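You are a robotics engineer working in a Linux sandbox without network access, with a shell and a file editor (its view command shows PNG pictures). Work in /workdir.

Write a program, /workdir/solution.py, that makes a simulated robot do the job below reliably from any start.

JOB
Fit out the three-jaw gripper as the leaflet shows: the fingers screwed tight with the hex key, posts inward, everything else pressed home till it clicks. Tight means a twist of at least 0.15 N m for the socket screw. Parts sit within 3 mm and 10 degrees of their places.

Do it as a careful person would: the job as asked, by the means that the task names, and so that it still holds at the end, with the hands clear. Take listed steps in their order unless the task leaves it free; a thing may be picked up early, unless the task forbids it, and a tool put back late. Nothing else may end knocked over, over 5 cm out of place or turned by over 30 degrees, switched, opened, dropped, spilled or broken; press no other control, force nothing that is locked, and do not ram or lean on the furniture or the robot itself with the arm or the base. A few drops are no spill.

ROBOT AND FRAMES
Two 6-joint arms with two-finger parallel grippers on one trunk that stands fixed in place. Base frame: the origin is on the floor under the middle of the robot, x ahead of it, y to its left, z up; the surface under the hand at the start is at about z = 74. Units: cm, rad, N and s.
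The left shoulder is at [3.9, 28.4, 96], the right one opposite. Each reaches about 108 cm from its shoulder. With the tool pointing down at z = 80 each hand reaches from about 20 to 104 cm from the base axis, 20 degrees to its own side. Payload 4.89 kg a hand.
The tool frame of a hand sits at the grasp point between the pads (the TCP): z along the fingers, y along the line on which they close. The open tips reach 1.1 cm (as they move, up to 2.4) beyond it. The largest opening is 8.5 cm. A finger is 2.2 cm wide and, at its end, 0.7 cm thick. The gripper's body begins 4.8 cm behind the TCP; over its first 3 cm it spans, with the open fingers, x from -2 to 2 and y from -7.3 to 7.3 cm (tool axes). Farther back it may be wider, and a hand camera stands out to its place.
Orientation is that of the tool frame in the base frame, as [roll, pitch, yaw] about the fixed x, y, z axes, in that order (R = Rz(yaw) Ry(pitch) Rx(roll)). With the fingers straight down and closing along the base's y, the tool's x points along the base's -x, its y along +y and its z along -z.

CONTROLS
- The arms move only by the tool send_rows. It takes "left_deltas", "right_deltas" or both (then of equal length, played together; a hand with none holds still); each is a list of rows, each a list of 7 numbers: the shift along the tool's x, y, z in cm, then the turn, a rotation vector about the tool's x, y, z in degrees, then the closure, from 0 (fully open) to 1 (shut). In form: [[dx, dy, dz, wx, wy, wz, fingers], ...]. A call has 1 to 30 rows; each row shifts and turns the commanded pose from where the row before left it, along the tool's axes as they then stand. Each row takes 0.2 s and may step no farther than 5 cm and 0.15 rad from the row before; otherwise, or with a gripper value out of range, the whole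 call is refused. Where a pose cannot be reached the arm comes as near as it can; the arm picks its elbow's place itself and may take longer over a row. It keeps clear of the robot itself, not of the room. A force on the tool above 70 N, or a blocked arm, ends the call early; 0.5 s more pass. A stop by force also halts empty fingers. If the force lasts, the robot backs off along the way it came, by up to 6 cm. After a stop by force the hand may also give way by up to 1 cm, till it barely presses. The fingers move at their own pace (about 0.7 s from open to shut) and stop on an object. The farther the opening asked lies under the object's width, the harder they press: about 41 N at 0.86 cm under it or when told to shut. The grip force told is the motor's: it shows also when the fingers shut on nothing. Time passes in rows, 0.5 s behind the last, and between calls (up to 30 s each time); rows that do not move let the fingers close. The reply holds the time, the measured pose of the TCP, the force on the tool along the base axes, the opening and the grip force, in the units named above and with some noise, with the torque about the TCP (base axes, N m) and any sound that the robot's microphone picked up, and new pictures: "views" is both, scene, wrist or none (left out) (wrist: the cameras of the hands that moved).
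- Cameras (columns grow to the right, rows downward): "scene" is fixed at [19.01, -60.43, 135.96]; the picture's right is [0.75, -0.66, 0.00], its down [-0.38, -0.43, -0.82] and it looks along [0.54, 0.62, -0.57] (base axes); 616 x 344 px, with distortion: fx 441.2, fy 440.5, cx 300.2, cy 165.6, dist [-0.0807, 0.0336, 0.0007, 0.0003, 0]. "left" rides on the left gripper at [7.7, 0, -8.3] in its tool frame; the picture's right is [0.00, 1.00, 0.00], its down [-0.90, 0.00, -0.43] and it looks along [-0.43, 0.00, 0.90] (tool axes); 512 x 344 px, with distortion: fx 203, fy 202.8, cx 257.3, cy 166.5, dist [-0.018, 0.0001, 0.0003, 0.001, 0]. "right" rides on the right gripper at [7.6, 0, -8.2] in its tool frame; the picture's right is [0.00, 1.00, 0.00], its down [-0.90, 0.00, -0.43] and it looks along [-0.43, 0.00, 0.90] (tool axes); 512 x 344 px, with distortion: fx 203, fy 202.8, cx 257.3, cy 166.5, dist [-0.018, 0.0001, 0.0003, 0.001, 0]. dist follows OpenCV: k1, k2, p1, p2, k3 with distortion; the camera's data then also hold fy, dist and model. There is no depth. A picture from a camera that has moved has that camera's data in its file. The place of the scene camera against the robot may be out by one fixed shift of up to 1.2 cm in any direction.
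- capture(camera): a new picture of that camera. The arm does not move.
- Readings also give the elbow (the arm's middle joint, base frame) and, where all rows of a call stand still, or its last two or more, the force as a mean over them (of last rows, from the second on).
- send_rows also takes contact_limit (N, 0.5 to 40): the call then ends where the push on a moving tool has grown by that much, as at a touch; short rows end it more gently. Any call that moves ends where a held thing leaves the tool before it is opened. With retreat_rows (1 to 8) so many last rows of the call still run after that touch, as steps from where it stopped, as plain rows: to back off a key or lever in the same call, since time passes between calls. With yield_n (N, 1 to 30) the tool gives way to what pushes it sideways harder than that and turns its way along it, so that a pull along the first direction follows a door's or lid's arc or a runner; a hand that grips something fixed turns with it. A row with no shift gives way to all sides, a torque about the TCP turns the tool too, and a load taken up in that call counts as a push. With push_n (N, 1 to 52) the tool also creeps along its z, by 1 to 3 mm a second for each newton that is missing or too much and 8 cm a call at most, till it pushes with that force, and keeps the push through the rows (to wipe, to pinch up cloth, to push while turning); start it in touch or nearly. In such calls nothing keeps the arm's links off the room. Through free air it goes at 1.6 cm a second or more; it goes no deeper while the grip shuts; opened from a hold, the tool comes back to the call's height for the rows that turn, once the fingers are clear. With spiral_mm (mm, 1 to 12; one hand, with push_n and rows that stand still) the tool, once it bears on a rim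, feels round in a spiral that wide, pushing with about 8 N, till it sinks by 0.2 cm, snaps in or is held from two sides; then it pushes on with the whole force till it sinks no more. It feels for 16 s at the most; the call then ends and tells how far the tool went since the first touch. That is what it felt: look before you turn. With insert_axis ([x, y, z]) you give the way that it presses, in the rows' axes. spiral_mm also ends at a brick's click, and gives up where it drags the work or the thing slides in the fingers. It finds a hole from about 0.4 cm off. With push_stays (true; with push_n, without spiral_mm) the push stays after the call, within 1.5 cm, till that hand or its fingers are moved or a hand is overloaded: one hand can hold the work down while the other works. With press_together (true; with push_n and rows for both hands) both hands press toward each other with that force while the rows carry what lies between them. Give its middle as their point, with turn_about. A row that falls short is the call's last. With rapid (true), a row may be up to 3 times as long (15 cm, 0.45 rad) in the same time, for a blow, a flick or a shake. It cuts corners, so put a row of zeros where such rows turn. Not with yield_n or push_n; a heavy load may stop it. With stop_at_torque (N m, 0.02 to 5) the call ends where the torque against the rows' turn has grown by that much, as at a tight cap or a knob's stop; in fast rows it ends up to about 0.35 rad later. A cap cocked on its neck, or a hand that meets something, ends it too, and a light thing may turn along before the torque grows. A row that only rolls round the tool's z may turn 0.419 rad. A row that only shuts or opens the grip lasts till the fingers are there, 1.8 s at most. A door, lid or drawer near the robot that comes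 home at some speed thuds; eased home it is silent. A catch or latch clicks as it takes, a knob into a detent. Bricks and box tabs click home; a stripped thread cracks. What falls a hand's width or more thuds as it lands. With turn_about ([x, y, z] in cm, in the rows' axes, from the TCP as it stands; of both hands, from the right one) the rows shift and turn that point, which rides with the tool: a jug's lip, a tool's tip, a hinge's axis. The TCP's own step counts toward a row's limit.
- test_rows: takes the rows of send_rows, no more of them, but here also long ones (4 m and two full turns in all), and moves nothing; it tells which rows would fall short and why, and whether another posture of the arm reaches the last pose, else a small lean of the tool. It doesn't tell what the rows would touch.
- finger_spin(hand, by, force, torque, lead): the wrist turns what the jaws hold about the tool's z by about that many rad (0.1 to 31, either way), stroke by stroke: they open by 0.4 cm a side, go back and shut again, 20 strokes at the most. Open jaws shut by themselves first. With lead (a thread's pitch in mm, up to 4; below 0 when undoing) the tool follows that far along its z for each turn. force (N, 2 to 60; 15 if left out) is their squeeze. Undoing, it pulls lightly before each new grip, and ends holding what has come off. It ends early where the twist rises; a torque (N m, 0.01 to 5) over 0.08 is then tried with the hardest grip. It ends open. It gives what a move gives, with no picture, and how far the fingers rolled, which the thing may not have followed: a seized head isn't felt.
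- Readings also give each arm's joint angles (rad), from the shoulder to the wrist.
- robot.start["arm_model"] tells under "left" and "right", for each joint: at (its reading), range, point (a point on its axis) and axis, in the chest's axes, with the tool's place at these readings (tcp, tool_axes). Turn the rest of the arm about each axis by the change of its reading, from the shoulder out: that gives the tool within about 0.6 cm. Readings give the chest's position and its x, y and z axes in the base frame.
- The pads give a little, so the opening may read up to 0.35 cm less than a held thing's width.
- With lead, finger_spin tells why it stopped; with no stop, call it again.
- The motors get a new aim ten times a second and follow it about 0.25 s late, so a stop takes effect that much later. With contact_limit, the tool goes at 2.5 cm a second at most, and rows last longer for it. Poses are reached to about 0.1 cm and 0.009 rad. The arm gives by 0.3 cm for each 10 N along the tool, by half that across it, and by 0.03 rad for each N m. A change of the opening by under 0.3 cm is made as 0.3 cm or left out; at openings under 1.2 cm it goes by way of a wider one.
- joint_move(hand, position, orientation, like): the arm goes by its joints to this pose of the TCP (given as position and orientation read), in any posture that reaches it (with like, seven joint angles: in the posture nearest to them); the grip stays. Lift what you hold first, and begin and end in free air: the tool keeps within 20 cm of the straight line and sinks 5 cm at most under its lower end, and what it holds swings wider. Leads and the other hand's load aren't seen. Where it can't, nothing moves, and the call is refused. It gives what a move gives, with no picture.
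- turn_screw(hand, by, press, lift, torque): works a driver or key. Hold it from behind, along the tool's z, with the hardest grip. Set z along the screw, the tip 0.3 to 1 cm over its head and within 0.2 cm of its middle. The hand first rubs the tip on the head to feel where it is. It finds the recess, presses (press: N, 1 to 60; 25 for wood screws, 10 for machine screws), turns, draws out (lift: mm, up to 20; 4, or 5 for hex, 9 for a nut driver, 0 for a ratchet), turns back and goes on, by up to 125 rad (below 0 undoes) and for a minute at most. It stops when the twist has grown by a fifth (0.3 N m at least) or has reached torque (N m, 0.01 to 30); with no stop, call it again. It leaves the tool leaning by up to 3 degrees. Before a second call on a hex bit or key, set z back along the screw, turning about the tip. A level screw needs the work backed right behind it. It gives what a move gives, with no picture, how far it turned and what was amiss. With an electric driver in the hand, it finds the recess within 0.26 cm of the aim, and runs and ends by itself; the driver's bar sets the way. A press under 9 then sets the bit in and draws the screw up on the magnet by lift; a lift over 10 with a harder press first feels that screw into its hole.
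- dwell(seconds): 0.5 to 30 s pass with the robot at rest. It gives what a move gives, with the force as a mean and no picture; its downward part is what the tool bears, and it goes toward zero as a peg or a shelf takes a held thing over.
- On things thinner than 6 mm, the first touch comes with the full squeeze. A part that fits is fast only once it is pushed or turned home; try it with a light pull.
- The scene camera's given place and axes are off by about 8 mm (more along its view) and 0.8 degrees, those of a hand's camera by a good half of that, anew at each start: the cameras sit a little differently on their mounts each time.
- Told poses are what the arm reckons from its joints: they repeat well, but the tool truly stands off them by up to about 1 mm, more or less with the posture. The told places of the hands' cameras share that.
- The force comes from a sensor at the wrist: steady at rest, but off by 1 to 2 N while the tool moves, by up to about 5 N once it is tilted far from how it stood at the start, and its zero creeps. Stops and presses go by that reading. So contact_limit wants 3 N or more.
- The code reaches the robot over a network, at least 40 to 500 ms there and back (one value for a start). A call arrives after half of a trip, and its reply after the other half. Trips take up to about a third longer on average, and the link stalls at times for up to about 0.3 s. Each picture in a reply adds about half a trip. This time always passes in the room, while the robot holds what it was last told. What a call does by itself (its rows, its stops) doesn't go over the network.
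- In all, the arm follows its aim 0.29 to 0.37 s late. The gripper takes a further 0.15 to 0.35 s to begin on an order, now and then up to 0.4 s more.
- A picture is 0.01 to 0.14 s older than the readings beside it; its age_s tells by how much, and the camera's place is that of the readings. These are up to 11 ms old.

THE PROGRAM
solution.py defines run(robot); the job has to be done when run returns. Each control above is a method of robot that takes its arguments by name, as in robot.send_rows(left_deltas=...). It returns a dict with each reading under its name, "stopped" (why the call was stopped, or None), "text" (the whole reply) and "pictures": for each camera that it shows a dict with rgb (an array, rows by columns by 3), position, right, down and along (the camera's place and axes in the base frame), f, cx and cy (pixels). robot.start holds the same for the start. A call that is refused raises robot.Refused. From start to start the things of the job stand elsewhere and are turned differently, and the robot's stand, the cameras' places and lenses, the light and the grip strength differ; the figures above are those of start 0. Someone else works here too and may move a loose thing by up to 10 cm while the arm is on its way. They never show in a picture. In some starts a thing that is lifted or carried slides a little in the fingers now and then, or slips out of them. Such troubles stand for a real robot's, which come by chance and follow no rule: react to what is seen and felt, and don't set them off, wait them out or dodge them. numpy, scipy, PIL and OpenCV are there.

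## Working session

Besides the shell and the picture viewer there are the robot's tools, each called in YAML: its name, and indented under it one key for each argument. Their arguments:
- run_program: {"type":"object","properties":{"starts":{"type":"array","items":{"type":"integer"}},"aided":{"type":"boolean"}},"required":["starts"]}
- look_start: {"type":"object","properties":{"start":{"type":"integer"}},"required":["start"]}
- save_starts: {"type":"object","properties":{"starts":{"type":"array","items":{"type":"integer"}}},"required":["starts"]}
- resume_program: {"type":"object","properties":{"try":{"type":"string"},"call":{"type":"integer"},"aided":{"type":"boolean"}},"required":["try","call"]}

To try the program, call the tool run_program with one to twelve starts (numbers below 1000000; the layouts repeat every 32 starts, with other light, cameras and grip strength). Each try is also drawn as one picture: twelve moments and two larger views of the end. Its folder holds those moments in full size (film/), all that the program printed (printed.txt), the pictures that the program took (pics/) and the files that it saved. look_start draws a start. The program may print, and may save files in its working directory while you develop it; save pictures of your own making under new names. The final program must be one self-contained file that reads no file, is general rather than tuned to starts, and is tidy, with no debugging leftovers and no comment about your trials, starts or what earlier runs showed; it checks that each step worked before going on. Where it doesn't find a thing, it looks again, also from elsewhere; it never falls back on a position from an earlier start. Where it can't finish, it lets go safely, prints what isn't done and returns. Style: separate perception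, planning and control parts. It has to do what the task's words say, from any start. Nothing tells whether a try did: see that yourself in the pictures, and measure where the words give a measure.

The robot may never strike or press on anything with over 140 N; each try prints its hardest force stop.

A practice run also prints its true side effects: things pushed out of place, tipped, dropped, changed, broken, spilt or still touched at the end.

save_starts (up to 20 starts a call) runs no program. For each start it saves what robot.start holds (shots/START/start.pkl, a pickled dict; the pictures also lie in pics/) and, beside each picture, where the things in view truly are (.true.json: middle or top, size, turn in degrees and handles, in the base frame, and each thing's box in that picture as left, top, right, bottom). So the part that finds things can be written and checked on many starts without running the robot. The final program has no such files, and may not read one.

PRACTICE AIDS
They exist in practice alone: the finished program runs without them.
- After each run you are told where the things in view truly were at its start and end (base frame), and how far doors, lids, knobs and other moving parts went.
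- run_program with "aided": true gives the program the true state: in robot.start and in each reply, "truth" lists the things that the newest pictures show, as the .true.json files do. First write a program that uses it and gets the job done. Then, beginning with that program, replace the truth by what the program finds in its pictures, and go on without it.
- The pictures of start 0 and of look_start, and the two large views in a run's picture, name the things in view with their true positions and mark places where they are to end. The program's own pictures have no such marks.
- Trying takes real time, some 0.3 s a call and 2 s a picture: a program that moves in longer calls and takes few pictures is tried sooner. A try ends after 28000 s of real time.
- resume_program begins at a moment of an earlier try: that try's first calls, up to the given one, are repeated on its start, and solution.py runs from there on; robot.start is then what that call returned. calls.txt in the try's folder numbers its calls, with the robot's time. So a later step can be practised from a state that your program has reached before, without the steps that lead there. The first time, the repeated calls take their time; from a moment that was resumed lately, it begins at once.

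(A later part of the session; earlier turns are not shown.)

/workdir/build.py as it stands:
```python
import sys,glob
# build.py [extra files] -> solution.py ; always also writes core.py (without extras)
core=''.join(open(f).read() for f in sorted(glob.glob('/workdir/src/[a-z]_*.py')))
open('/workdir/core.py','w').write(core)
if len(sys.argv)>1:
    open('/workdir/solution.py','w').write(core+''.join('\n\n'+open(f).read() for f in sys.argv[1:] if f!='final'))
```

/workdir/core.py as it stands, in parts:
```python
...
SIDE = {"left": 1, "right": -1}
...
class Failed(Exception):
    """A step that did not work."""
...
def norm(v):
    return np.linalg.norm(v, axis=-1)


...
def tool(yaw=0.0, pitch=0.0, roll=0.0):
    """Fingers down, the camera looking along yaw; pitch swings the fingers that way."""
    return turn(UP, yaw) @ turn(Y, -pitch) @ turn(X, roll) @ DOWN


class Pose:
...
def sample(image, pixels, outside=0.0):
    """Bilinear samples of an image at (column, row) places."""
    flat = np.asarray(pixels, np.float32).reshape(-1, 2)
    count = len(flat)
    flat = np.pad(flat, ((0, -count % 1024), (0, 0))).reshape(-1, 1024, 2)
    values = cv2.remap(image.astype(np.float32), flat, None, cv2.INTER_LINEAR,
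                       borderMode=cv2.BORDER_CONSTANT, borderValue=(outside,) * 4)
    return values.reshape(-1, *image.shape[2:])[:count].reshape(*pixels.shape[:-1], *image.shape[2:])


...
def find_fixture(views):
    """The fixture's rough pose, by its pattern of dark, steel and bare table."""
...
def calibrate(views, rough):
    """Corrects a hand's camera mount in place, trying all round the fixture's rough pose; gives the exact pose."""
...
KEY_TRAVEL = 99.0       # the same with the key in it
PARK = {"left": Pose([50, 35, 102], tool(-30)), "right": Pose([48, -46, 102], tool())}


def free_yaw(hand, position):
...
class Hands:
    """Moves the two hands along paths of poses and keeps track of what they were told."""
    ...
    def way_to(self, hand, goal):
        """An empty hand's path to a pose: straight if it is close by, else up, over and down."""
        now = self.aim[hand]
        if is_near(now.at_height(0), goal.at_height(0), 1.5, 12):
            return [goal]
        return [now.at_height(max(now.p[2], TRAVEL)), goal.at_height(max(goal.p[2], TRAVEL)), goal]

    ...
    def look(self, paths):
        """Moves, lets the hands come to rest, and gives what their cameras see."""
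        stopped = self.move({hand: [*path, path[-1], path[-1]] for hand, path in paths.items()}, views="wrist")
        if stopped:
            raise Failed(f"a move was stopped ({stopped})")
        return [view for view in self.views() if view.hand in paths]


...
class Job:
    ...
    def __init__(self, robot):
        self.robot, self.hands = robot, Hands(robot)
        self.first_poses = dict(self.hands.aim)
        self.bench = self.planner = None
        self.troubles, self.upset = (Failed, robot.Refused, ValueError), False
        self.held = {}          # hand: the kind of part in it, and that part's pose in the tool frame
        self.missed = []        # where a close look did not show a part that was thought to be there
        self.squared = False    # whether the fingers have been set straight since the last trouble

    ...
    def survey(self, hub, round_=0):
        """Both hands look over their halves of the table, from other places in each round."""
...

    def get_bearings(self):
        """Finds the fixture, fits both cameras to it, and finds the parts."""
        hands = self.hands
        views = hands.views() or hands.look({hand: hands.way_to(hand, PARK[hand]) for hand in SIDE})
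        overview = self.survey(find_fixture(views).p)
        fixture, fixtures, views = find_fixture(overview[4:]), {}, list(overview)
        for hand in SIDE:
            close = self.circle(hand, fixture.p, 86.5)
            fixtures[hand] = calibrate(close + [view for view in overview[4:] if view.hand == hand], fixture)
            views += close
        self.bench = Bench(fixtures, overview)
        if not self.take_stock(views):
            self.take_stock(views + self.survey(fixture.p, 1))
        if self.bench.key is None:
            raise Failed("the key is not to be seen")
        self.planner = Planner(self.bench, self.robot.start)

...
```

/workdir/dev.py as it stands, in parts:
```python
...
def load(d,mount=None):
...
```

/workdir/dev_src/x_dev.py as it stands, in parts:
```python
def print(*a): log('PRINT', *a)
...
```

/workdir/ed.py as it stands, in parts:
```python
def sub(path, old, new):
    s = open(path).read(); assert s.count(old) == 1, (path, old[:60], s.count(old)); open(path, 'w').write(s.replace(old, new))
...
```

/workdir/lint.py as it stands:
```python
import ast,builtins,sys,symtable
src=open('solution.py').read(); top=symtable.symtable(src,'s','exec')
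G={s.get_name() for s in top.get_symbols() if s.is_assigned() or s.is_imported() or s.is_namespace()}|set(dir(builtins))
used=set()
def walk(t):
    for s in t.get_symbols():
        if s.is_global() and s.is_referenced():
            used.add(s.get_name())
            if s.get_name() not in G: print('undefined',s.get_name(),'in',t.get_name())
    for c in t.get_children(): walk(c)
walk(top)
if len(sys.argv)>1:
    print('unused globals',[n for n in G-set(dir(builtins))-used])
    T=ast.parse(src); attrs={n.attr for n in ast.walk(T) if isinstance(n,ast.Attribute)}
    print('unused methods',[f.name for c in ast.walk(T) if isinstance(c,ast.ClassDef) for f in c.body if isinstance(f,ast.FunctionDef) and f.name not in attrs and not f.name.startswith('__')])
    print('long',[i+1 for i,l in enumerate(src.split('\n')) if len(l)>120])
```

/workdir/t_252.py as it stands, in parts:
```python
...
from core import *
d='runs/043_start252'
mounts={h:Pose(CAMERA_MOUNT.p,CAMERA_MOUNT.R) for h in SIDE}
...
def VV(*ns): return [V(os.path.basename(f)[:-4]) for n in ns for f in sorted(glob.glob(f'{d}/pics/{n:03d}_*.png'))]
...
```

View /workdir/o.png

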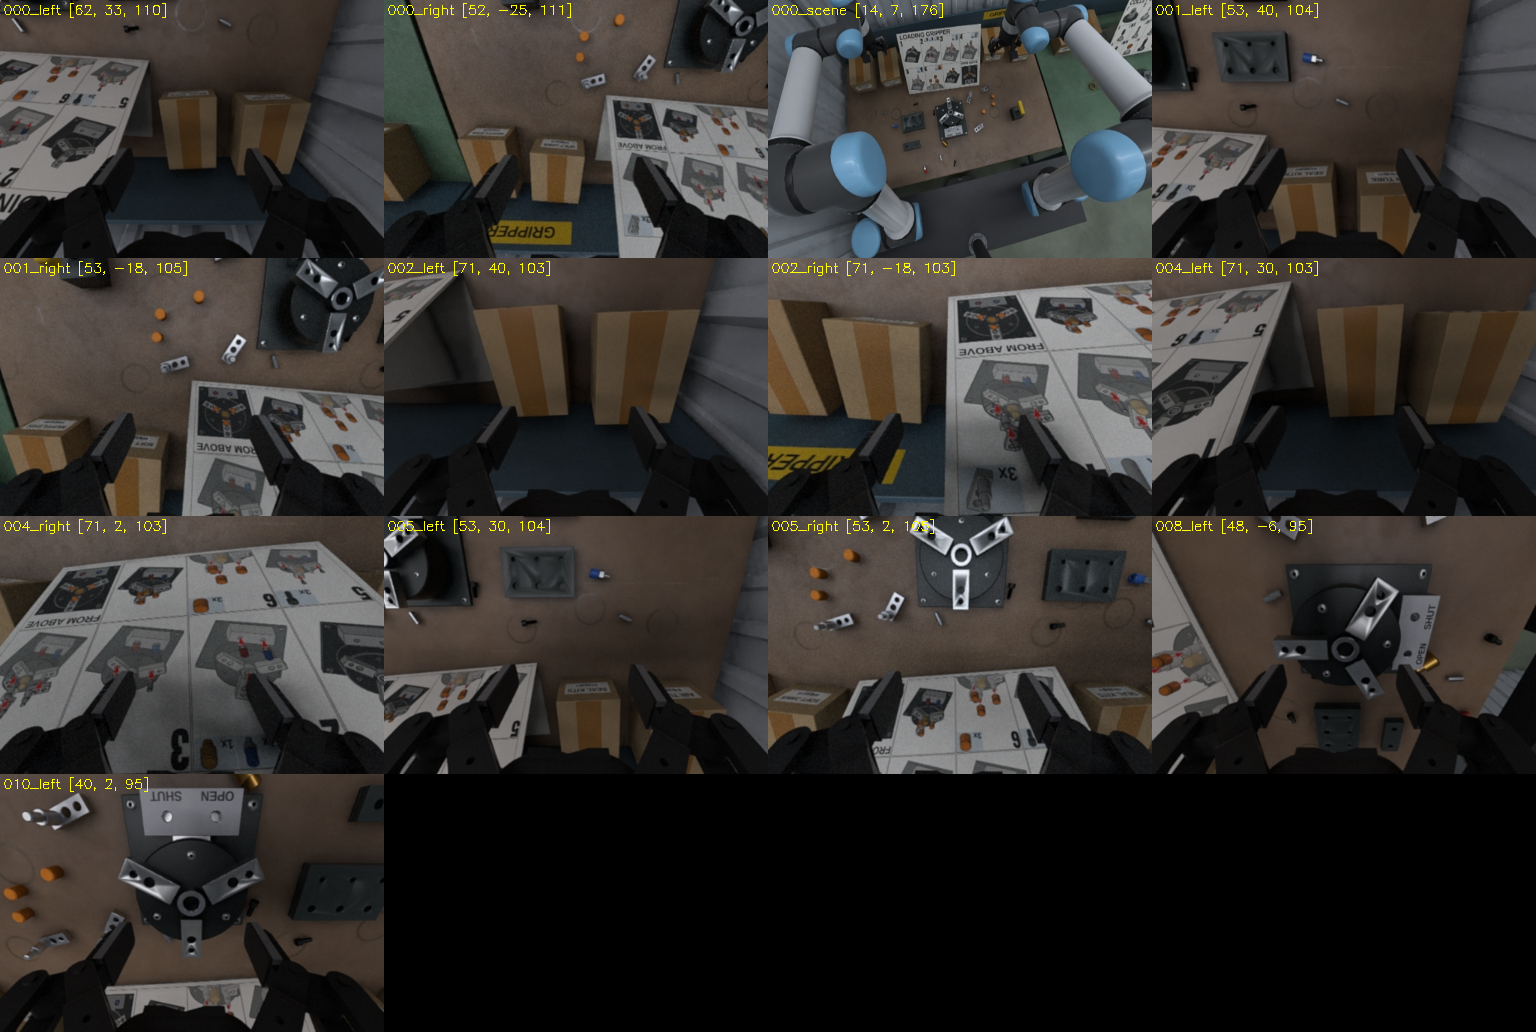

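```bash
cd /workdir && cat > t_first.py <<'E'
import glob,json,numpy as np,os
n=0
for d in sorted(glob.glob('runs/0[234]*')):
    fs=sorted(glob.glob(d+'/pics/0[01]*_*.json')); 
    L=[json.load(open(f)) for f in fs if f.endswith('_left.json')]; R=[json.load(open(f)) for f in fs if f.endswith('_right.json')]
    if len(L)<9 or len(R)<4: continue
    if abs(L[2]['position'][2]-103.2)>1.2 or abs(L[5]['position'][2]-94.7)>1.2: continue
    est=np.array([R[3]['position'][0]+7.65-5,R[3]['position'][1]+14]); hub=np.mean([l['position'][:2] for l in L[5:9]],0); n+=1
    if np.linalg.norm(est-hub)>2.5: print(d,est.round(1),hub.round(1),np.round(L[0]['position']),np.round(R[0]['position']))
print(n)
P=np.array([[json.load(open(f'{d}/pics/000_{h}.json'))['position'] for h in ('left','right')] for d in glob.glob('runs/04*') if os.path.exists(d+'/pics/000_left.json')])
print(P.min(0),P.max(0))
E
python3 t_first.py; python3 - <<'E'
import pickle,numpy as np
H=pickle.load(open('/workdir/hubs.pkl','rb')); L=pickle.load(open('/workdir/leaf.pkl','rb'))
h=np.array([H[n][:2] for n in H]); print(h.min(0),h.max(0))
import json
for n in list(L)[:32]:
    p,R,half=L[n][0]; top=p+R@np.array([half[0],0,0]); low=p-R@np.array([half[0],0,0]); print(n,np.round(H[n][:2]),low.round(0),top.round(0),end=' | ')
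E
```

```text
runs/045_start290 [73.2 16.1] [47.8  1.9] [ 62.  33. 110.] [ 52. -25. 111.]
204
[[ 39.86  10.96 109.04]
 [ 42.21 -38.34 109.03]] [[ 62.2   42.17 119.94]
 [ 64.15  -6.88 119.79]]
[47.  -4.5] [77.  12.4]
0 [72. -4.] [91. -2. 74.] [110.  -5. 101.] | 4 [53. -3.] [65. -2. 74.] [ 84.  -5. 101.] | 6 [53.  2.] [69.  3. 74.] [ 88.   3. 101.] | 7 [47.  2.] [65.  2. 74.] [ 84.   4. 101.] | 8 [57. -3.] [67. -3. 74.] [ 86.  -2. 101.] | 9 [47. -3.] [64. -5. 74.] [ 83.  -1. 101.] | 10 [52.  1.] [70. -1. 74.] [ 89.   1. 101.] | 12 [62. -4.] [79. -3. 74.] [ 98.  -2. 101.] | 15 [53.  2.] [70.  2. 74.] [ 89.   2. 101.] | 16 [53.  2.] [68.  1. 74.] [ 87.   3. 101.] | 18 [77. 12.] [94.  9. 74.] [113.  10. 101.] | 19 [53. -3.] [67. -5. 74.] [ 85.  -4. 101.] | 20 [52.  1.] [68.  3. 74.] [ 86.   1. 101.] | 21 [53.  2.] [65.  3. 74.] [ 84.   3. 101.] | 29 [48.  1.] [65. -1. 74.] [ 83.   4. 101.] | 
```

```bash
cd /workdir && python3 - <<'E'
from ed import *
sub(P,'''PARK = {"left": Pose([50, 35, 102], tool(-30)), "right": Pose([48, -46, 102], tool())}
''','''PARK = {"left": Pose([50, 35, 102], tool(-30)), "right": Pose([48, -46, 102], tool())}
LOOKOUT = {hand: Pose([49, 17 * side, 104], tool()) for hand, side in SIDE.items()}     # high over the whole table
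''')
sub(S,'''    flat = np.pad(flat, ((0, -count % 1024), (0, 0))).reshape(-1, 1024, 2)
''','''    flat = np.pad(flat, ((0, 1024 - count % 1024), (0, 0))).reshape(-1, 1024, 2)
''')
sub(J,'''    def get_bearings(self):
        """Finds the fixture, fits both cameras to it, and finds the parts."""
        hands = self.hands
        views = hands.views() or hands.look({hand: hands.way_to(hand, PARK[hand]) for hand in SIDE})
        overview = self.survey(find_fixture(views).p)
        fixture, fixtures, views = find_fixture(overview[4:]), {}, list(overview)
''','''    def locate_fixture(self):
        """Finds the fixture from high up and confirms it from lower down; gives its rough pose and those views."""
        hands = self.hands
        fixture = find_fixture(hands.views() + hands.look({hand: hands.way_to(hand, LOOKOUT[hand]) for hand in SIDE}))
        for _ in range(2):
            overview = self.survey(fixture.p)
            before, fixture = fixture, find_fixture(overview[4:])
            if norm(fixture.p - before.p) < 5:
                return fixture, overview
        raise Failed("the fixture was not made out")

    def get_bearings(self):
        """Finds the fixture, fits both cameras to it, and finds the parts."""
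        fixture, overview = self.locate_fixture()
        fixtures, views = {}, list(overview)
''')
sub(J,'''(Failed, robot.Refused, ValueError), False''','''(Failed, robot.Refused, ValueError, cv2.error), False''')
E
cat > dev_src/x_look.py <<'E'
def run(robot):
    H = Hands(robot); a = H.views(); b = H.look({hand: H.way_to(hand, LOOKOUT[hand]) for hand in SIDE})
    print('EST', [find_fixture(v).p[:2].round(1).tolist() for v in (a, b, a + b)])
E
python3 build.py dev_src/x_look.py; python3 - <<'E'
from core import *
im=np.zeros((10,10),np.float32)
print(sample(im,np.zeros((0,7,2)),np.nan).shape, sample(im,np.ones((1024,2))).shape, sample(np.zeros((10,10,3)),np.ones((5,4,2))).shape)
E
cat > t_290.py <<'E'
import re
src=open('t_252.py').read().split('ov=VV')[0].replace('043_start252','045_start290'); exec(src)
ov=VV(1,2,4,5); f=find_fixture(ov[4:]); print(f.p, calibrate(VV(8,10,11,12)+[v for v in ov[4:] if v.hand=='left'],f).p)
E
OMP_NUM_THREADS=1 python3 t_290.py; grep -n "def get_bearings" -A16 src/e_job.py
```

```text
(0, 7) (1024,) (5, 4, 3)
[47.4  1.9 74. ] [47.46980237  1.97070053 74.00005555]
61:    def get_bearings(self):
62-        """Finds the fixture, fits both cameras to it, and finds the parts."""
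63-        fixture, overview = self.locate_fixture()
64-        fixtures, views = {}, list(overview)
65-        for hand in SIDE:
66-            close = self.circle(hand, fixture.p, 86.5)
67-            fixtures[hand] = calibrate(close + [view for view in overview[4:] if view.hand == hand], fixture)
68-            views += close
69-        self.bench = Bench(fixtures, overview)
70-        if not self.take_stock(views):
71-            self.take_stock(views + self.survey(fixture.p, 1))
72-        if self.bench.key is None:
73-            raise Failed("the key is not to be seen")
74-        self.planner = Planner(self.bench, self.robot.start)
75-
76-    def take_stock(self, views):
77-        """Finds the loose parts; tells whether all of them showed beyond doubt."""
```

run_program:
  starts: [290,18,0,2,13,24,50,17,7,29]
  aided: true

```text
start 290: the program ran to its end; ended at 3 s after 1 calls; force stops 0; side effects: none; picture: runs/046_start290/film.png
truly, at the start (base frame, cm): gripper finger middle [54.8, -10.6, 76.3], turned 149.0 degrees; gripper finger middle [38.9, -12.5, 76.3], turned 111.0 degrees; gripper finger middle [57.7, -21.4, 76.3], turned 106.0 degrees; brass pusher middle [35.3, 7.7, 75.2], turned 40.0 degrees; blue air coupling middle [49.3, 34.5, 74.8], turned 79.0 degrees; red air coupling middle [25.9, 20.1, 74.8], turned 13.0 degrees; dowel pin middle [29.3, 11.1, 74.5], turned 2.0 degrees; dowel pin middle [57.1, 39.7, 74.5], turned 67.0 degrees; dowel pin middle [56.9, -2.3, 74.5], turned 24.0 degrees; socket screw middle [51.7, 11.0, 74.5], turned 91.0 degrees; socket screw middle [57.9, 21.0, 74.5], turned 37.0 degrees; socket screw middle [25.4, 4.1, 74.5], turned 156.0 degrees; orange finger pad middle [52.7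, -24.4, 74.9], turned 167.0 degrees; orange finger pad middle [48.9, -23.7, 74.9], turned 5.0 degrees; orange finger pad middle [46.1, -17.1, 74.9], turned 174.0 degrees; stores carton middle [78.9, 32.8, 77.9], turned -87.0 degrees
truly, at the end (base frame, cm): gripper finger middle [54.8, -10.6, 76.3], turned 149.0 degrees; gripper finger middle [38.9, -12.5, 76.3], turned 111.0 degrees; gripper finger middle [57.7, -21.4, 76.3], turned 106.0 degrees; brass pusher middle [35.3, 7.7, 75.2], turned 40.0 degrees; blue air coupling middle [49.3, 34.5, 74.8], turned 79.0 degrees; red air coupling middle [25.9, 20.1, 74.8], turned 13.0 degrees; dowel pin middle [29.3, 11.1, 74.5], turned 2.0 degrees; dowel pin middle [57.1, 39.7, 74.5], turned 67.0 degrees; dowel pin middle [56.9, -2.3, 74.5], turned 24.0 degrees; socket screw middle [51.7, 11.0, 74.5], turned 91.0 degrees; socket screw middle [57.9, 21.0, 74.5], turned 37.0 degrees; socket screw middle [25.4, 4.1, 74.5], turned 156.0 degrees; orange finger pad middle [52.7, -24.4, 74.9], turned 167.0 degrees; orange finger pad middle [48.9, -23.7, 74.9], turned 5.0 degrees; orange finger pad middle [46.1, -17.1, 74.9], turned 174.0 degrees; tee-handle hex key middle [41.5, -35.3, 79.5], turned 3.0 degrees
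EST [[73.3, 16.1], [47.4, 2.3], [47.4, 2.3]]

start 18: the program ran to its end; ended at 3 s after 1 calls; force stops 0; side effects: none; picture: runs/046_start18/film.png
truly, at the start (base frame, cm): gripper finger middle [79.9, -0.9, 76.3], turned 24.0 degrees; gripper finger middle [84.8, -18.2, 76.3], turned -47.0 degrees; gripper finger middle [72.2, -2.1, 76.3], turned 161.0 degrees; brass pusher middle [86.9, 11.2, 75.2], turned -32.0 degrees; blue air coupling middle [90.6, 38.9, 74.8], turned -152.0 degrees; red air coupling middle [68.4, 50.2, 74.8], turned 49.0 degrees; dowel pin middle [61.5, 3.0, 74.5], turned 68.0 degrees; dowel pin middle [86.0, 24.2, 74.5], turned 98.0 degrees; dowel pin middle [70.8, 23.0, 74.5], turned -54.0 degrees; socket screw middle [84.7, 18.0, 75.1], turned 77.0 degrees; socket screw middle [88.7, 17.4, 74.5], turned 158.0 degrees; socket screw middle [57.5, 28.4, 74.5], turned -154.0 degrees; orange finger pad middle [57.7, -15.2, 74.9], turned 108.0 degrees; orange finger pad middle [63.6, 9.1, 74.9], turned -180.0 degrees; orange finger pad middle [71.9, -9.8, 74.9], turned -28.0 degrees; tee-handle hex key middle [62.6, -22.2, 79.5], turned -4.0 degrees
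truly, at the end (base frame, cm): gripper finger middle [79.9, -0.9, 76.3], turned 24.0 degrees; gripper finger middle [84.8, -18.2, 76.3], turned -47.0 degrees; gripper finger middle [72.2, -2.1, 76.3], turned 161.0 degrees; brass pusher middle [86.9, 11.2, 75.2], turned -32.0 degrees; blue air coupling middle [90.6, 38.9, 74.8], turned -152.0 degrees; red air coupling middle [68.4, 50.2, 74.8], turned 49.0 degrees; dowel pin middle [61.5, 3.0, 74.5], turned 68.0 degrees; dowel pin middle [86.0, 24.2, 74.5], turned 98.0 degrees; dowel pin middle [70.8, 23.0, 74.5], turned -54.0 degrees; socket screw middle [84.7, 18.0, 75.1], turned 77.0 degrees; socket screw middle [88.7, 17.4, 74.5], turned 158.0 degrees; socket screw middle [57.5, 28.4, 74.5], turned -154.0 degrees; orange finger pad middle [57.7, -15.2, 74.9], turned 108.0 degrees; orange finger pad middle [63.6, 9.1, 74.9], turned -180.0 degrees; orange finger pad middle [71.9, -9.8, 74.9], turned -28.0 degrees; tee-handle hex key middle [62.6, -22.2, 79.5], turned -4.0 degrees
EST [[77.0, 12.4], [76.6, 12.0], [77.0, 12.4]]

start 0: the program ran to its end; ended at 3 s after 1 calls; force stops 0; side effects: none; picture: runs/046_start0/film.png
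truly, at the start (base frame, cm): gripper finger middle [73.0, -39.4, 76.3], turned 14.0 degrees; gripper finger middle [73.0, -16.1, 76.3], turned -17.0 degrees; gripper finger middle [58.5, -26.1, 76.3], turned 130.0 degrees; brass pusher middle [66.4, -23.1, 75.2], turned -150.0 degrees; blue air coupling middle [84.1, 9.4, 74.8], turned -94.0 degrees; red air coupling middle [57.0, 10.0, 74.8], turned 86.0 degrees; dowel pin middle [64.7, 4.4, 75.3], turned -147.0 degrees; dowel pin middle [58.1, -2.7, 74.5], turned -54.0 degrees; dowel pin middle [83.5, 28.6, 74.5], turned -64.0 degrees; socket screw middle [78.3, 29.7, 74.5], turned 176.0 degrees; socket screw middle [82.6, 19.6, 74.5], turned 158.0 degrees; socket screw middle [56.8, -11.7, 74.5], turned -162.0 degrees; orange finger pad middle [69.7, 7.3, 74.9], turned 59.0 degrees; orange finger pad middle [68.6, -34.6, 74.9], turned 163.0 degrees; orange finger pad middle [81.2, -14.3, 74.9], turned -61.0 degrees; tee-handle hex key middle [75.4, -26.2, 79.5], turned -25.0 degrees
truly, at the end (base frame, cm): gripper finger middle [73.0, -39.4, 76.3], turned 14.0 degrees; gripper finger middle [73.0, -16.1, 76.3], turned -17.0 degrees; gripper finger middle [58.5, -26.1, 76.3], turned 130.0 degrees; brass pusher middle [66.4, -23.1, 75.2], turned -150.0 degrees; blue air coupling middle [84.1, 9.4, 74.8], turned -94.0 degrees; red air coupling middle [57.0, 10.0, 74.8], turned 86.0 degrees; dowel pin middle [64.7, 4.4, 75.3], turned -147.0 degrees; dowel pin middle [58.1, -2.7, 74.5], turned -54.0 degrees; dowel pin middle [83.5, 28.6, 74.5], turned -64.0 degrees; socket screw middle [78.3, 29.7, 74.5], turned 176.0 degrees; socket screw middle [82.6, 19.6, 74.5], turned 158.0 degrees; socket screw middle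 [56.8, -11.7, 74.5], turned -162.0 degrees; orange finger pad middle [69.7, 7.3, 74.9], turned 59.0 degrees; orange finger pad middle [68.6, -34.6, 74.9], turned 163.0 degrees; orange finger pad middle [81.2, -14.3, 74.9], turned -61.0 degrees; coupling holder middle [63.0, 20.8, 74.6], turned -90.0 degrees
EST [[72.1, -3.8], [71.7, -3.0], [72.1, -2.6]]

start 2: the program ran to its end; ended at 2 s after 1 calls; force stops 0; side effects: none; picture: runs/046_start2/film.png
truly, at the start (base frame, cm): gripper finger middle [54.8, -10.6, 76.3], turned 149.0 degrees; gripper finger middle [38.9, -12.5, 76.3], turned 111.0 degrees; gripper finger middle [57.7, -21.4, 76.3], turned 106.0 degrees; brass pusher middle [35.3, 7.7, 75.2], turned 40.0 degrees; blue air coupling middle [49.3, 34.5, 74.8], turned 79.0 degrees; red air coupling middle [25.9, 20.1, 74.8], turned 13.0 degrees; dowel pin middle [29.3, 11.1, 74.5], turned 2.0 degrees; dowel pin middle [57.1, 39.7, 74.5], turned 67.0 degrees; dowel pin middle [56.9, -2.3, 74.5], turned 24.0 degrees; socket screw middle [51.7, 11.0, 74.5], turned 91.0 degrees; socket screw middle [57.9, 21.0, 74.5], turned 37.0 degrees; socket screw middle [25.4, 4.1, 74.5], turned 156.0 degrees; orange finger pad middle [52.7, -24.4, 74.9], turned 167.0 degrees; orange finger pad middle [48.9, -23.7, 74.9], turned 5.0 degrees; orange finger pad middle [46.1, -17.1, 74.9], turned 174.0 degrees; tee-handle hex key middle [41.5, -35.3, 79.5], turned 3.0 degrees
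truly, at the end (base frame, cm): gripper finger middle [54.8, -10.6, 76.3], turned 149.0 degrees; gripper finger middle [38.9, -12.5, 76.3], turned 111.0 degrees; gripper finger middle [57.7, -21.4, 76.3], turned 106.0 degrees; brass pusher middle [35.3, 7.7, 75.2], turned 40.0 degrees; blue air coupling middle [49.3, 34.5, 74.8], turned 79.0 degrees; red air coupling middle [25.9, 20.1, 74.8], turned 13.0 degrees; dowel pin middle [29.3, 11.1, 74.5], turned 2.0 degrees; dowel pin middle [57.1, 39.7, 74.5], turned 67.0 degrees; dowel pin middle [56.9, -2.3, 74.5], turned 24.0 degrees; socket screw middle [51.7, 11.0, 74.5], turned 91.0 degrees; socket screw middle [57.9, 21.0, 74.5], turned 37.0 degrees; socket screw middle [25.4, 4.1, 74.5], turned 156.0 degrees; orange finger pad middle [52.7, -24.4, 74.9], turned 167.0 degrees; orange finger pad middle [48.9, -23.7, 74.9], turned 5.0 degrees; orange finger pad middle [46.1, -17.1, 74.9], turned 174.0 degrees; tee-handle hex key middle [41.5, -35.3, 79.5], turned 3.0 degrees
EST [[47.8, 1.9], [47.4, 1.9], [47.8, 1.9]]

start 13: the program ran to its end; ended at 3 s after 1 calls; force stops 0; side effects: none; picture: runs/046_start13/film.png
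truly, at the start (base frame, cm): gripper finger middle [48.4, -19.5, 76.3], turned -69.0 degrees; gripper finger middle [29.5, -20.2, 76.3], turned -180.0 degrees; gripper finger middle [40.8, -16.6, 76.3], turned -121.0 degrees; brass pusher middle [51.3, 32.2, 75.2], turned 54.0 degrees; blue air coupling middle [39.2, 37.5, 74.8], turned 31.0 degrees; red air coupling middle [45.9, 7.5, 74.8], turned 2.0 degrees; dowel pin middle [27.9, -6.7, 74.5], turned 143.0 degrees; dowel pin middle [61.8, 28.7, 74.5], turned -172.0 degrees; dowel pin middle [56.5, 22.4, 74.5], turned -135.0 degrees; socket screw middle [29.1, -1.7, 74.5], turned 106.0 degrees; socket screw middle [33.8, 3.7, 74.5], turned 81.0 degrees; socket screw middle [54.9, -16.2, 74.5], turned 111.0 degrees; orange finger pad middle [33.7, -2.7, 74.9], turned 173.0 degrees; orange finger pad middle [50.1, -40.5, 74.9], turned -6.0 degrees; orange finger pad middle [31.7, -14.7, 74.9], turned 155.0 degrees; gripper leaflet middle [73.1, -4.1, 87.3], turned -81.0 degrees
truly, at the end (base frame, cm): gripper finger middle [48.4, -19.5, 76.3], turned -69.0 degrees; gripper finger middle [29.5, -20.2, 76.3], turned -180.0 degrees; gripper finger middle [40.8, -16.6, 76.3], turned -121.0 degrees; brass pusher middle [51.3, 32.2, 75.2], turned 54.0 degrees; blue air coupling middle [39.2, 37.5, 74.8], turned 31.0 degrees; red air coupling middle [45.9, 7.5, 74.8], turned 2.0 degrees; dowel pin middle [27.9, -6.7, 74.5], turned 143.0 degrees; dowel pin middle [61.8, 28.7, 74.5], turned -172.0 degrees; dowel pin middle [56.5, 22.4, 74.5], turned -135.0 degrees; socket screw middle [29.1, -1.7, 74.5], turned 106.0 degrees; socket screw middle [33.8, 3.7, 74.5], turned 81.0 degrees; socket screw middle [54.9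, -16.2, 74.5], turned 111.0 degrees; orange finger pad middle [33.7, -2.7, 74.9], turned 173.0 degrees; orange finger pad middle [50.1, -40.5, 74.9], turned -6.0 degrees; orange finger pad middle [31.7, -14.7, 74.9], turned 155.0 degrees; screw holder middle [49.0, 18.5, 74.8], turned -90.0 degrees
EST [[47.4, -3.0], [47.4, -3.0], [47.4, -3.0]]

start 24: the program ran to its end; ended at 3 s after 1 calls; force stops 0; side effects: none; picture: runs/046_start24/film.png
truly, at the start (base frame, cm): gripper finger middle [79.9, -16.0, 76.3], turned -127.0 degrees; gripper finger middle [62.0, -17.9, 76.3], turned -66.0 degrees; gripper finger middle [55.7, -12.7, 76.3], turned 57.0 degrees; brass pusher middle [62.0, 35.8, 75.2], turned 90.0 degrees; blue air coupling middle [52.6, -4.8, 74.8], turned 22.0 degrees; red air coupling middle [81.3, 14.0, 74.8], turned -102.0 degrees; dowel pin middle [83.1, 5.0, 74.5], turned -128.0 degrees; dowel pin middle [66.7, 8.8, 74.5], turned -4.0 degrees; dowel pin middle [51.2, 7.8, 74.5], turned 50.0 degrees; socket screw middle [76.1, 32.4, 74.5], turned 157.0 degrees; socket screw middle [77.9, 28.7, 74.5], turned 70.0 degrees; socket screw middle [50.2, 16.1, 74.5], turned -91.0 degrees; orange finger pad middle [68.3, -14.0, 74.9], turned 157.0 degrees; orange finger pad middle [57.4, 1.9, 74.9], turned -153.0 degrees; orange finger pad middle [58.4, -5.7, 74.9], turned -100.0 degrees; coupling holder middle [63.0, 20.8, 74.6], turned -90.0 degrees
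truly, at the end (base frame, cm): gripper finger middle [79.9, -16.0, 76.3], turned -127.0 degrees; gripper finger middle [62.0, -17.9, 76.3], turned -66.0 degrees; gripper finger middle [55.7, -12.7, 76.3], turned 57.0 degrees; brass pusher middle [62.0, 35.8, 75.2], turned 90.0 degrees; blue air coupling middle [52.6, -4.8, 74.8], turned 22.0 degrees; red air coupling middle [81.3, 14.0, 74.8], turned -102.0 degrees; dowel pin middle [83.1, 5.0, 74.5], turned -128.0 degrees; dowel pin middle [66.7, 8.8, 74.5], turned -4.0 degrees; dowel pin middle [51.2, 7.8, 74.5], turned 50.0 degrees; socket screw middle [76.1, 32.4, 74.5], turned 157.0 degrees; socket screw middle [77.9, 28.7, 74.5], turned 70.0 degrees; socket screw middle [50.2, 16.1, 74.5], turned -91.0 degrees; orange finger pad middle [68.3, -14.0, 74.9], turned 157.0 degrees; orange finger pad middle [57.4, 1.9, 74.9], turned -153.0 degrees; orange finger pad middle [58.4, -5.7, 74.9], turned -100.0 degrees; tee-handle hex key middle [66.1, -28.9, 79.5], turned -31.0 degrees
EST [[72.5, -3.0], [72.1, -3.4], [72.5, -3.0]]

start 50: the program ran to its end; ended at 2 s after 1 calls; force stops 0; side effects: none; picture: runs/046_start50/film.png
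truly, at the start (base frame, cm): gripper finger middle [79.9, -0.9, 76.3], turned 24.0 degrees; gripper finger middle [84.8, -18.2, 76.3], turned -47.0 degrees; gripper finger middle [72.2, -2.1, 76.3], turned 161.0 degrees; brass pusher middle [86.9, 11.2, 75.2], turned -32.0 degrees; blue air coupling middle [90.6, 38.9, 74.8], turned -152.0 degrees; red air coupling middle [68.4, 50.2, 74.8], turned 49.0 degrees; dowel pin middle [61.5, 3.0, 74.5], turned 68.0 degrees; dowel pin middle [86.0, 24.2, 74.5], turned 98.0 degrees; dowel pin middle [70.8, 23.0, 74.5], turned -54.0 degrees; socket screw middle [84.7, 18.0, 75.1], turned 77.0 degrees; socket screw middle [88.7, 17.4, 74.5], turned 158.0 degrees; socket screw middle [57.5, 28.4, 74.5], turned -154.0 degrees; orange finger pad middle [57.7, -15.2, 74.9], turned 108.0 degrees; orange finger pad middle [63.6, 9.1, 74.9], turned -180.0 degrees; orange finger pad middle [71.9, -9.8, 74.9], turned -28.0 degrees; tee-handle hex key middle [62.6, -22.2, 79.5], turned -4.0 degrees
truly, at the end (base frame, cm): gripper finger middle [79.9, -0.9, 76.3], turned 24.0 degrees; gripper finger middle [84.8, -18.2, 76.3], turned -47.0 degrees; gripper finger middle [72.2, -2.1, 76.3], turned 161.0 degrees; brass pusher middle [86.9, 11.2, 75.2], turned -32.0 degrees; blue air coupling middle [90.6, 38.9, 74.8], turned -152.0 degrees; red air coupling middle [68.4, 50.2, 74.8], turned 49.0 degrees; dowel pin middle [61.5, 3.0, 74.5], turned 68.0 degrees; dowel pin middle [86.0, 24.2, 74.5], turned 98.0 degrees; dowel pin middle [70.8, 23.0, 74.5], turned -54.0 degrees; socket screw middle [88.7, 17.4, 74.5], turned 158.0 degrees; socket screw middle [57.5, 28.4, 74.5], turned -154.0 degrees; orange finger pad middle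 [57.7, -15.2, 74.9], turned 108.0 degrees; orange finger pad middle [63.6, 9.1, 74.9], turned -180.0 degrees; orange finger pad middle [71.9, -9.8, 74.9], turned -28.0 degrees; tee-handle hex key middle [62.6, -22.2, 79.5], turned -4.0 degrees; key holder middle [62.6, -22.2, 76.2], turned -94.0 degrees
EST [[77.0, 10.9], [77.0, 11.2], [77.0, 11.3]]

start 17: the program ran to its end; ended at 3 s after 1 calls; force stops 0; side effects: none; picture: runs/046_start17/film.png
truly, at the start (base frame, cm): gripper finger middle [70.8, -12.6, 76.3], turned -56.0 degrees; gripper finger middle [48.6, -14.7, 76.3], turned -77.0 degrees; gripper finger middle [49.2, -0.6, 76.3], turned -138.0 degrees; brass pusher middle [76.5, 4.5, 75.2], turned -155.0 degrees; blue air coupling middle [82.2, 29.1, 74.8], turned -47.0 degrees; red air coupling middle [63.6, 12.3, 74.8], turned 10.0 degrees; dowel pin middle [57.8, 14.8, 74.5], turned 6.0 degrees; dowel pin middle [51.5, 19.2, 74.5], turned 153.0 degrees; dowel pin middle [76.2, -13.6, 74.5], turned 33.0 degrees; socket screw middle [76.4, 34.1, 74.5], turned 20.0 degrees; socket screw middle [78.5, -1.5, 74.5], turned -55.0 degrees; socket screw middle [61.5, -10.9, 74.5], turned -26.0 degrees; orange finger pad middle [68.5, -28.5, 74.9], turned 71.0 degrees; orange finger pad middle [52.2, 6.6, 74.9], turned -105.0 degrees; orange finger pad middle [70.7, -22.6, 74.9], turned 50.0 degrees; tee-handle hex key middle [67.0, -34.8, 79.5], turned 18.0 degrees
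truly, at the end (base frame, cm): gripper finger middle [70.8, -12.6, 76.3], turned -56.0 degrees; gripper finger middle [48.6, -14.7, 76.3], turned -77.0 degrees; gripper finger middle [49.2, -0.6, 76.3], turned -138.0 degrees; brass pusher middle [76.5, 4.5, 75.2], turned -155.0 degrees; blue air coupling middle [82.2, 29.1, 74.8], turned -47.0 degrees; red air coupling middle [63.6, 12.3, 74.8], turned 10.0 degrees; dowel pin middle [57.8, 14.8, 74.5], turned 6.0 degrees; dowel pin middle [51.5, 19.2, 74.5], turned 153.0 degrees; dowel pin middle [76.2, -13.6, 74.5], turned 33.0 degrees; socket screw middle [76.4, 34.1, 74.5], turned 20.0 degrees; socket screw middle [78.5, -1.5, 74.5], turned -55.0 degrees; socket screw middle [61.5, -10.9, 74.5], turned -26.0 degrees; orange finger pad middle [68.5, -28.5, 74.9], turned 71.0 degrees; orange finger pad middle [52.2, 6.6, 74.9], turned -105.0 degrees; orange finger pad middle [70.7, -22.6, 74.9], turned 50.0 degrees; coupling holder middle [58.0, 25.8, 74.6], turned -90.0 degrees
EST [[67.7, 1.5], [67.3, 1.5], [67.3, 1.5]]

start 7: the program ran to its end; ended at 2 s after 1 calls; force stops 0; side effects: none; picture: runs/046_start7/film.png
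truly, at the start (base frame, cm): gripper finger middle [27.3, 1.3, 76.3], turned -83.0 degrees; gripper finger middle [45.3, -15.1, 76.3], turned -65.0 degrees; gripper finger middle [50.6, -23.1, 76.3], turned -170.0 degrees; brass pusher middle [28.6, 25.3, 75.2], turned -44.0 degrees; blue air coupling middle [55.5, 35.9, 74.8], turned 146.0 degrees; red air coupling middle [33.1, 32.3, 74.8], turned -66.0 degrees; dowel pin middle [45.2, 10.5, 75.1], turned 109.0 degrees; dowel pin middle [49.2, -10.1, 74.5], turned -7.0 degrees; dowel pin middle [48.3, 34.1, 74.5], turned 45.0 degrees; socket screw middle [30.8, -4.2, 74.5], turned -150.0 degrees; socket screw middle [62.0, 29.1, 74.5], turned -36.0 degrees; socket screw middle [59.7, -14.0, 74.5], turned -14.0 degrees; orange finger pad middle [41.6, -25.5, 74.9], turned -129.0 degrees; orange finger pad middle [33.2, -9.1, 74.9], turned 38.0 degrees; orange finger pad middle [28.3, -12.3, 74.9], turned -132.0 degrees; screw holder middle [49.0, 23.5, 74.8], turned -90.0 degrees
truly, at the end (base frame, cm): gripper finger middle [27.3, 1.3, 76.3], turned -83.0 degrees; gripper finger middle [45.3, -15.1, 76.3], turned -65.0 degrees; gripper finger middle [50.6, -23.1, 76.3], turned -170.0 degrees; brass pusher middle [28.6, 25.3, 75.2], turned -44.0 degrees; blue air coupling middle [55.5, 35.9, 74.8], turned 146.0 degrees; red air coupling middle [33.1, 32.3, 74.8], turned -66.0 degrees; dowel pin middle [45.2, 10.5, 75.1], turned 109.0 degrees; dowel pin middle [49.2, -10.1, 74.5], turned -7.0 degrees; dowel pin middle [48.3, 34.1, 74.5], turned 45.0 degrees; socket screw middle [30.8, -4.2, 74.5], turned -150.0 degrees; socket screw middle [62.0, 29.1, 74.5], turned -36.0 degrees; socket screw middle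 [59.7, -14.0, 74.5], turned -14.0 degrees; orange finger pad middle [41.6, -25.5, 74.9], turned -129.0 degrees; orange finger pad middle [33.2, -9.1, 74.9], turned 38.0 degrees; orange finger pad middle [28.3, -12.3, 74.9], turned -132.0 degrees; tee-handle hex key middle [31.5, -24.6, 79.5], turned -11.0 degrees
EST [[47.4, 1.9], [47.0, 1.9], [47.4, 1.9]]

start 29: the program ran to its end; ended at 3 s after 1 calls; force stops 0; side effects: none; picture: runs/046_start29/film.png
truly, at the start (base frame, cm): gripper finger middle [48.8, -32.4, 76.3], turned 50.0 degrees; gripper finger middle [34.4, -30.3, 76.3], turned -166.0 degrees; gripper finger middle [50.5, -9.5, 76.3], turned -11.0 degrees; brass pusher middle [25.7, -5.5, 75.2], turned -138.0 degrees; blue air coupling middle [55.7, 13.6, 74.8], turned -72.0 degrees; red air coupling middle [41.6, 30.3, 74.8], turned -63.0 degrees; dowel pin middle [40.8, 17.4, 74.5], turned -166.0 degrees; dowel pin middle [40.8, -9.9, 74.5], turned -58.0 degrees; dowel pin middle [29.3, 14.9, 74.5], turned 165.0 degrees; socket screw middle [49.8, 9.5, 75.3], turned 159.0 degrees; socket screw middle [26.7, 7.7, 74.5], turned -153.0 degrees; socket screw middle [42.4, 37.4, 74.5], turned 42.0 degrees; orange finger pad middle [34.7, 12.1, 74.9], turned -31.0 degrees; orange finger pad middle [34.5, -10.7, 74.9], turned -28.0 degrees; orange finger pad middle [32.3, -4.7, 74.9], turned 82.0 degrees; tee-handle hex key middle [40.7, -22.1, 79.5], turned -9.0 degrees
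truly, at the end (base frame, cm): gripper finger middle [48.8, -32.4, 76.3], turned 50.0 degrees; gripper finger middle [34.4, -30.3, 76.3], turned -166.0 degrees; gripper finger middle [50.5, -9.5, 76.3], turned -11.0 degrees; brass pusher middle [25.7, -5.5, 75.2], turned -138.0 degrees; blue air coupling middle [55.7, 13.6, 74.8], turned -72.0 degrees; red air coupling middle [41.6, 30.3, 74.8], turned -63.0 degrees; dowel pin middle [40.8, 17.4, 74.5], turned -166.0 degrees; dowel pin middle [40.8, -9.9, 74.5], turned -58.0 degrees; dowel pin middle [29.3, 14.9, 74.5], turned 165.0 degrees; socket screw middle [49.8, 9.5, 75.3], turned 159.0 degrees; socket screw middle [26.7, 7.7, 74.5], turned -153.0 degrees; socket screw middle [42.4, 37.4, 74.5], turned 42.0 degrees; orange finger pad middle [34.7, 12.1, 74.9], turned -31.0 degrees; orange finger pad middle [34.5, -10.7, 74.9], turned -28.0 degrees; orange finger pad middle [32.3, -4.7, 74.9], turned 82.0 degrees; tee-handle hex key middle [40.7, -22.1, 79.5], turned -9.0 degrees
EST [[47.7, 1.1], [47.7, 1.5], [47.7, 1.1]]
```

```bash
cd /workdir && python3 build.py final && python3 lint.py x && rm -rf src_v11 && cp -r src src_v11 && cp solution.py /tmp/solution_v11.py && tail -4 solution.py && grep -nE "open\(|pickle|truth|log\(" solution.py
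```

```text
unused globals ['run']
unused methods []
long []

def run(robot):
    left = Job(robot).work()
    print("Not done: " + ", ".join(left) if left else "The gripper is fitted out.")
365:        r, g, b = np.moveaxis(np.log(cv2.GaussianBlur(self.rgb, (0, 0), blur) + 4), -1, 0)
926:        reversed_ += end * facing * np.nan_to_num(np.log(rim / middle) - 0.15)
```

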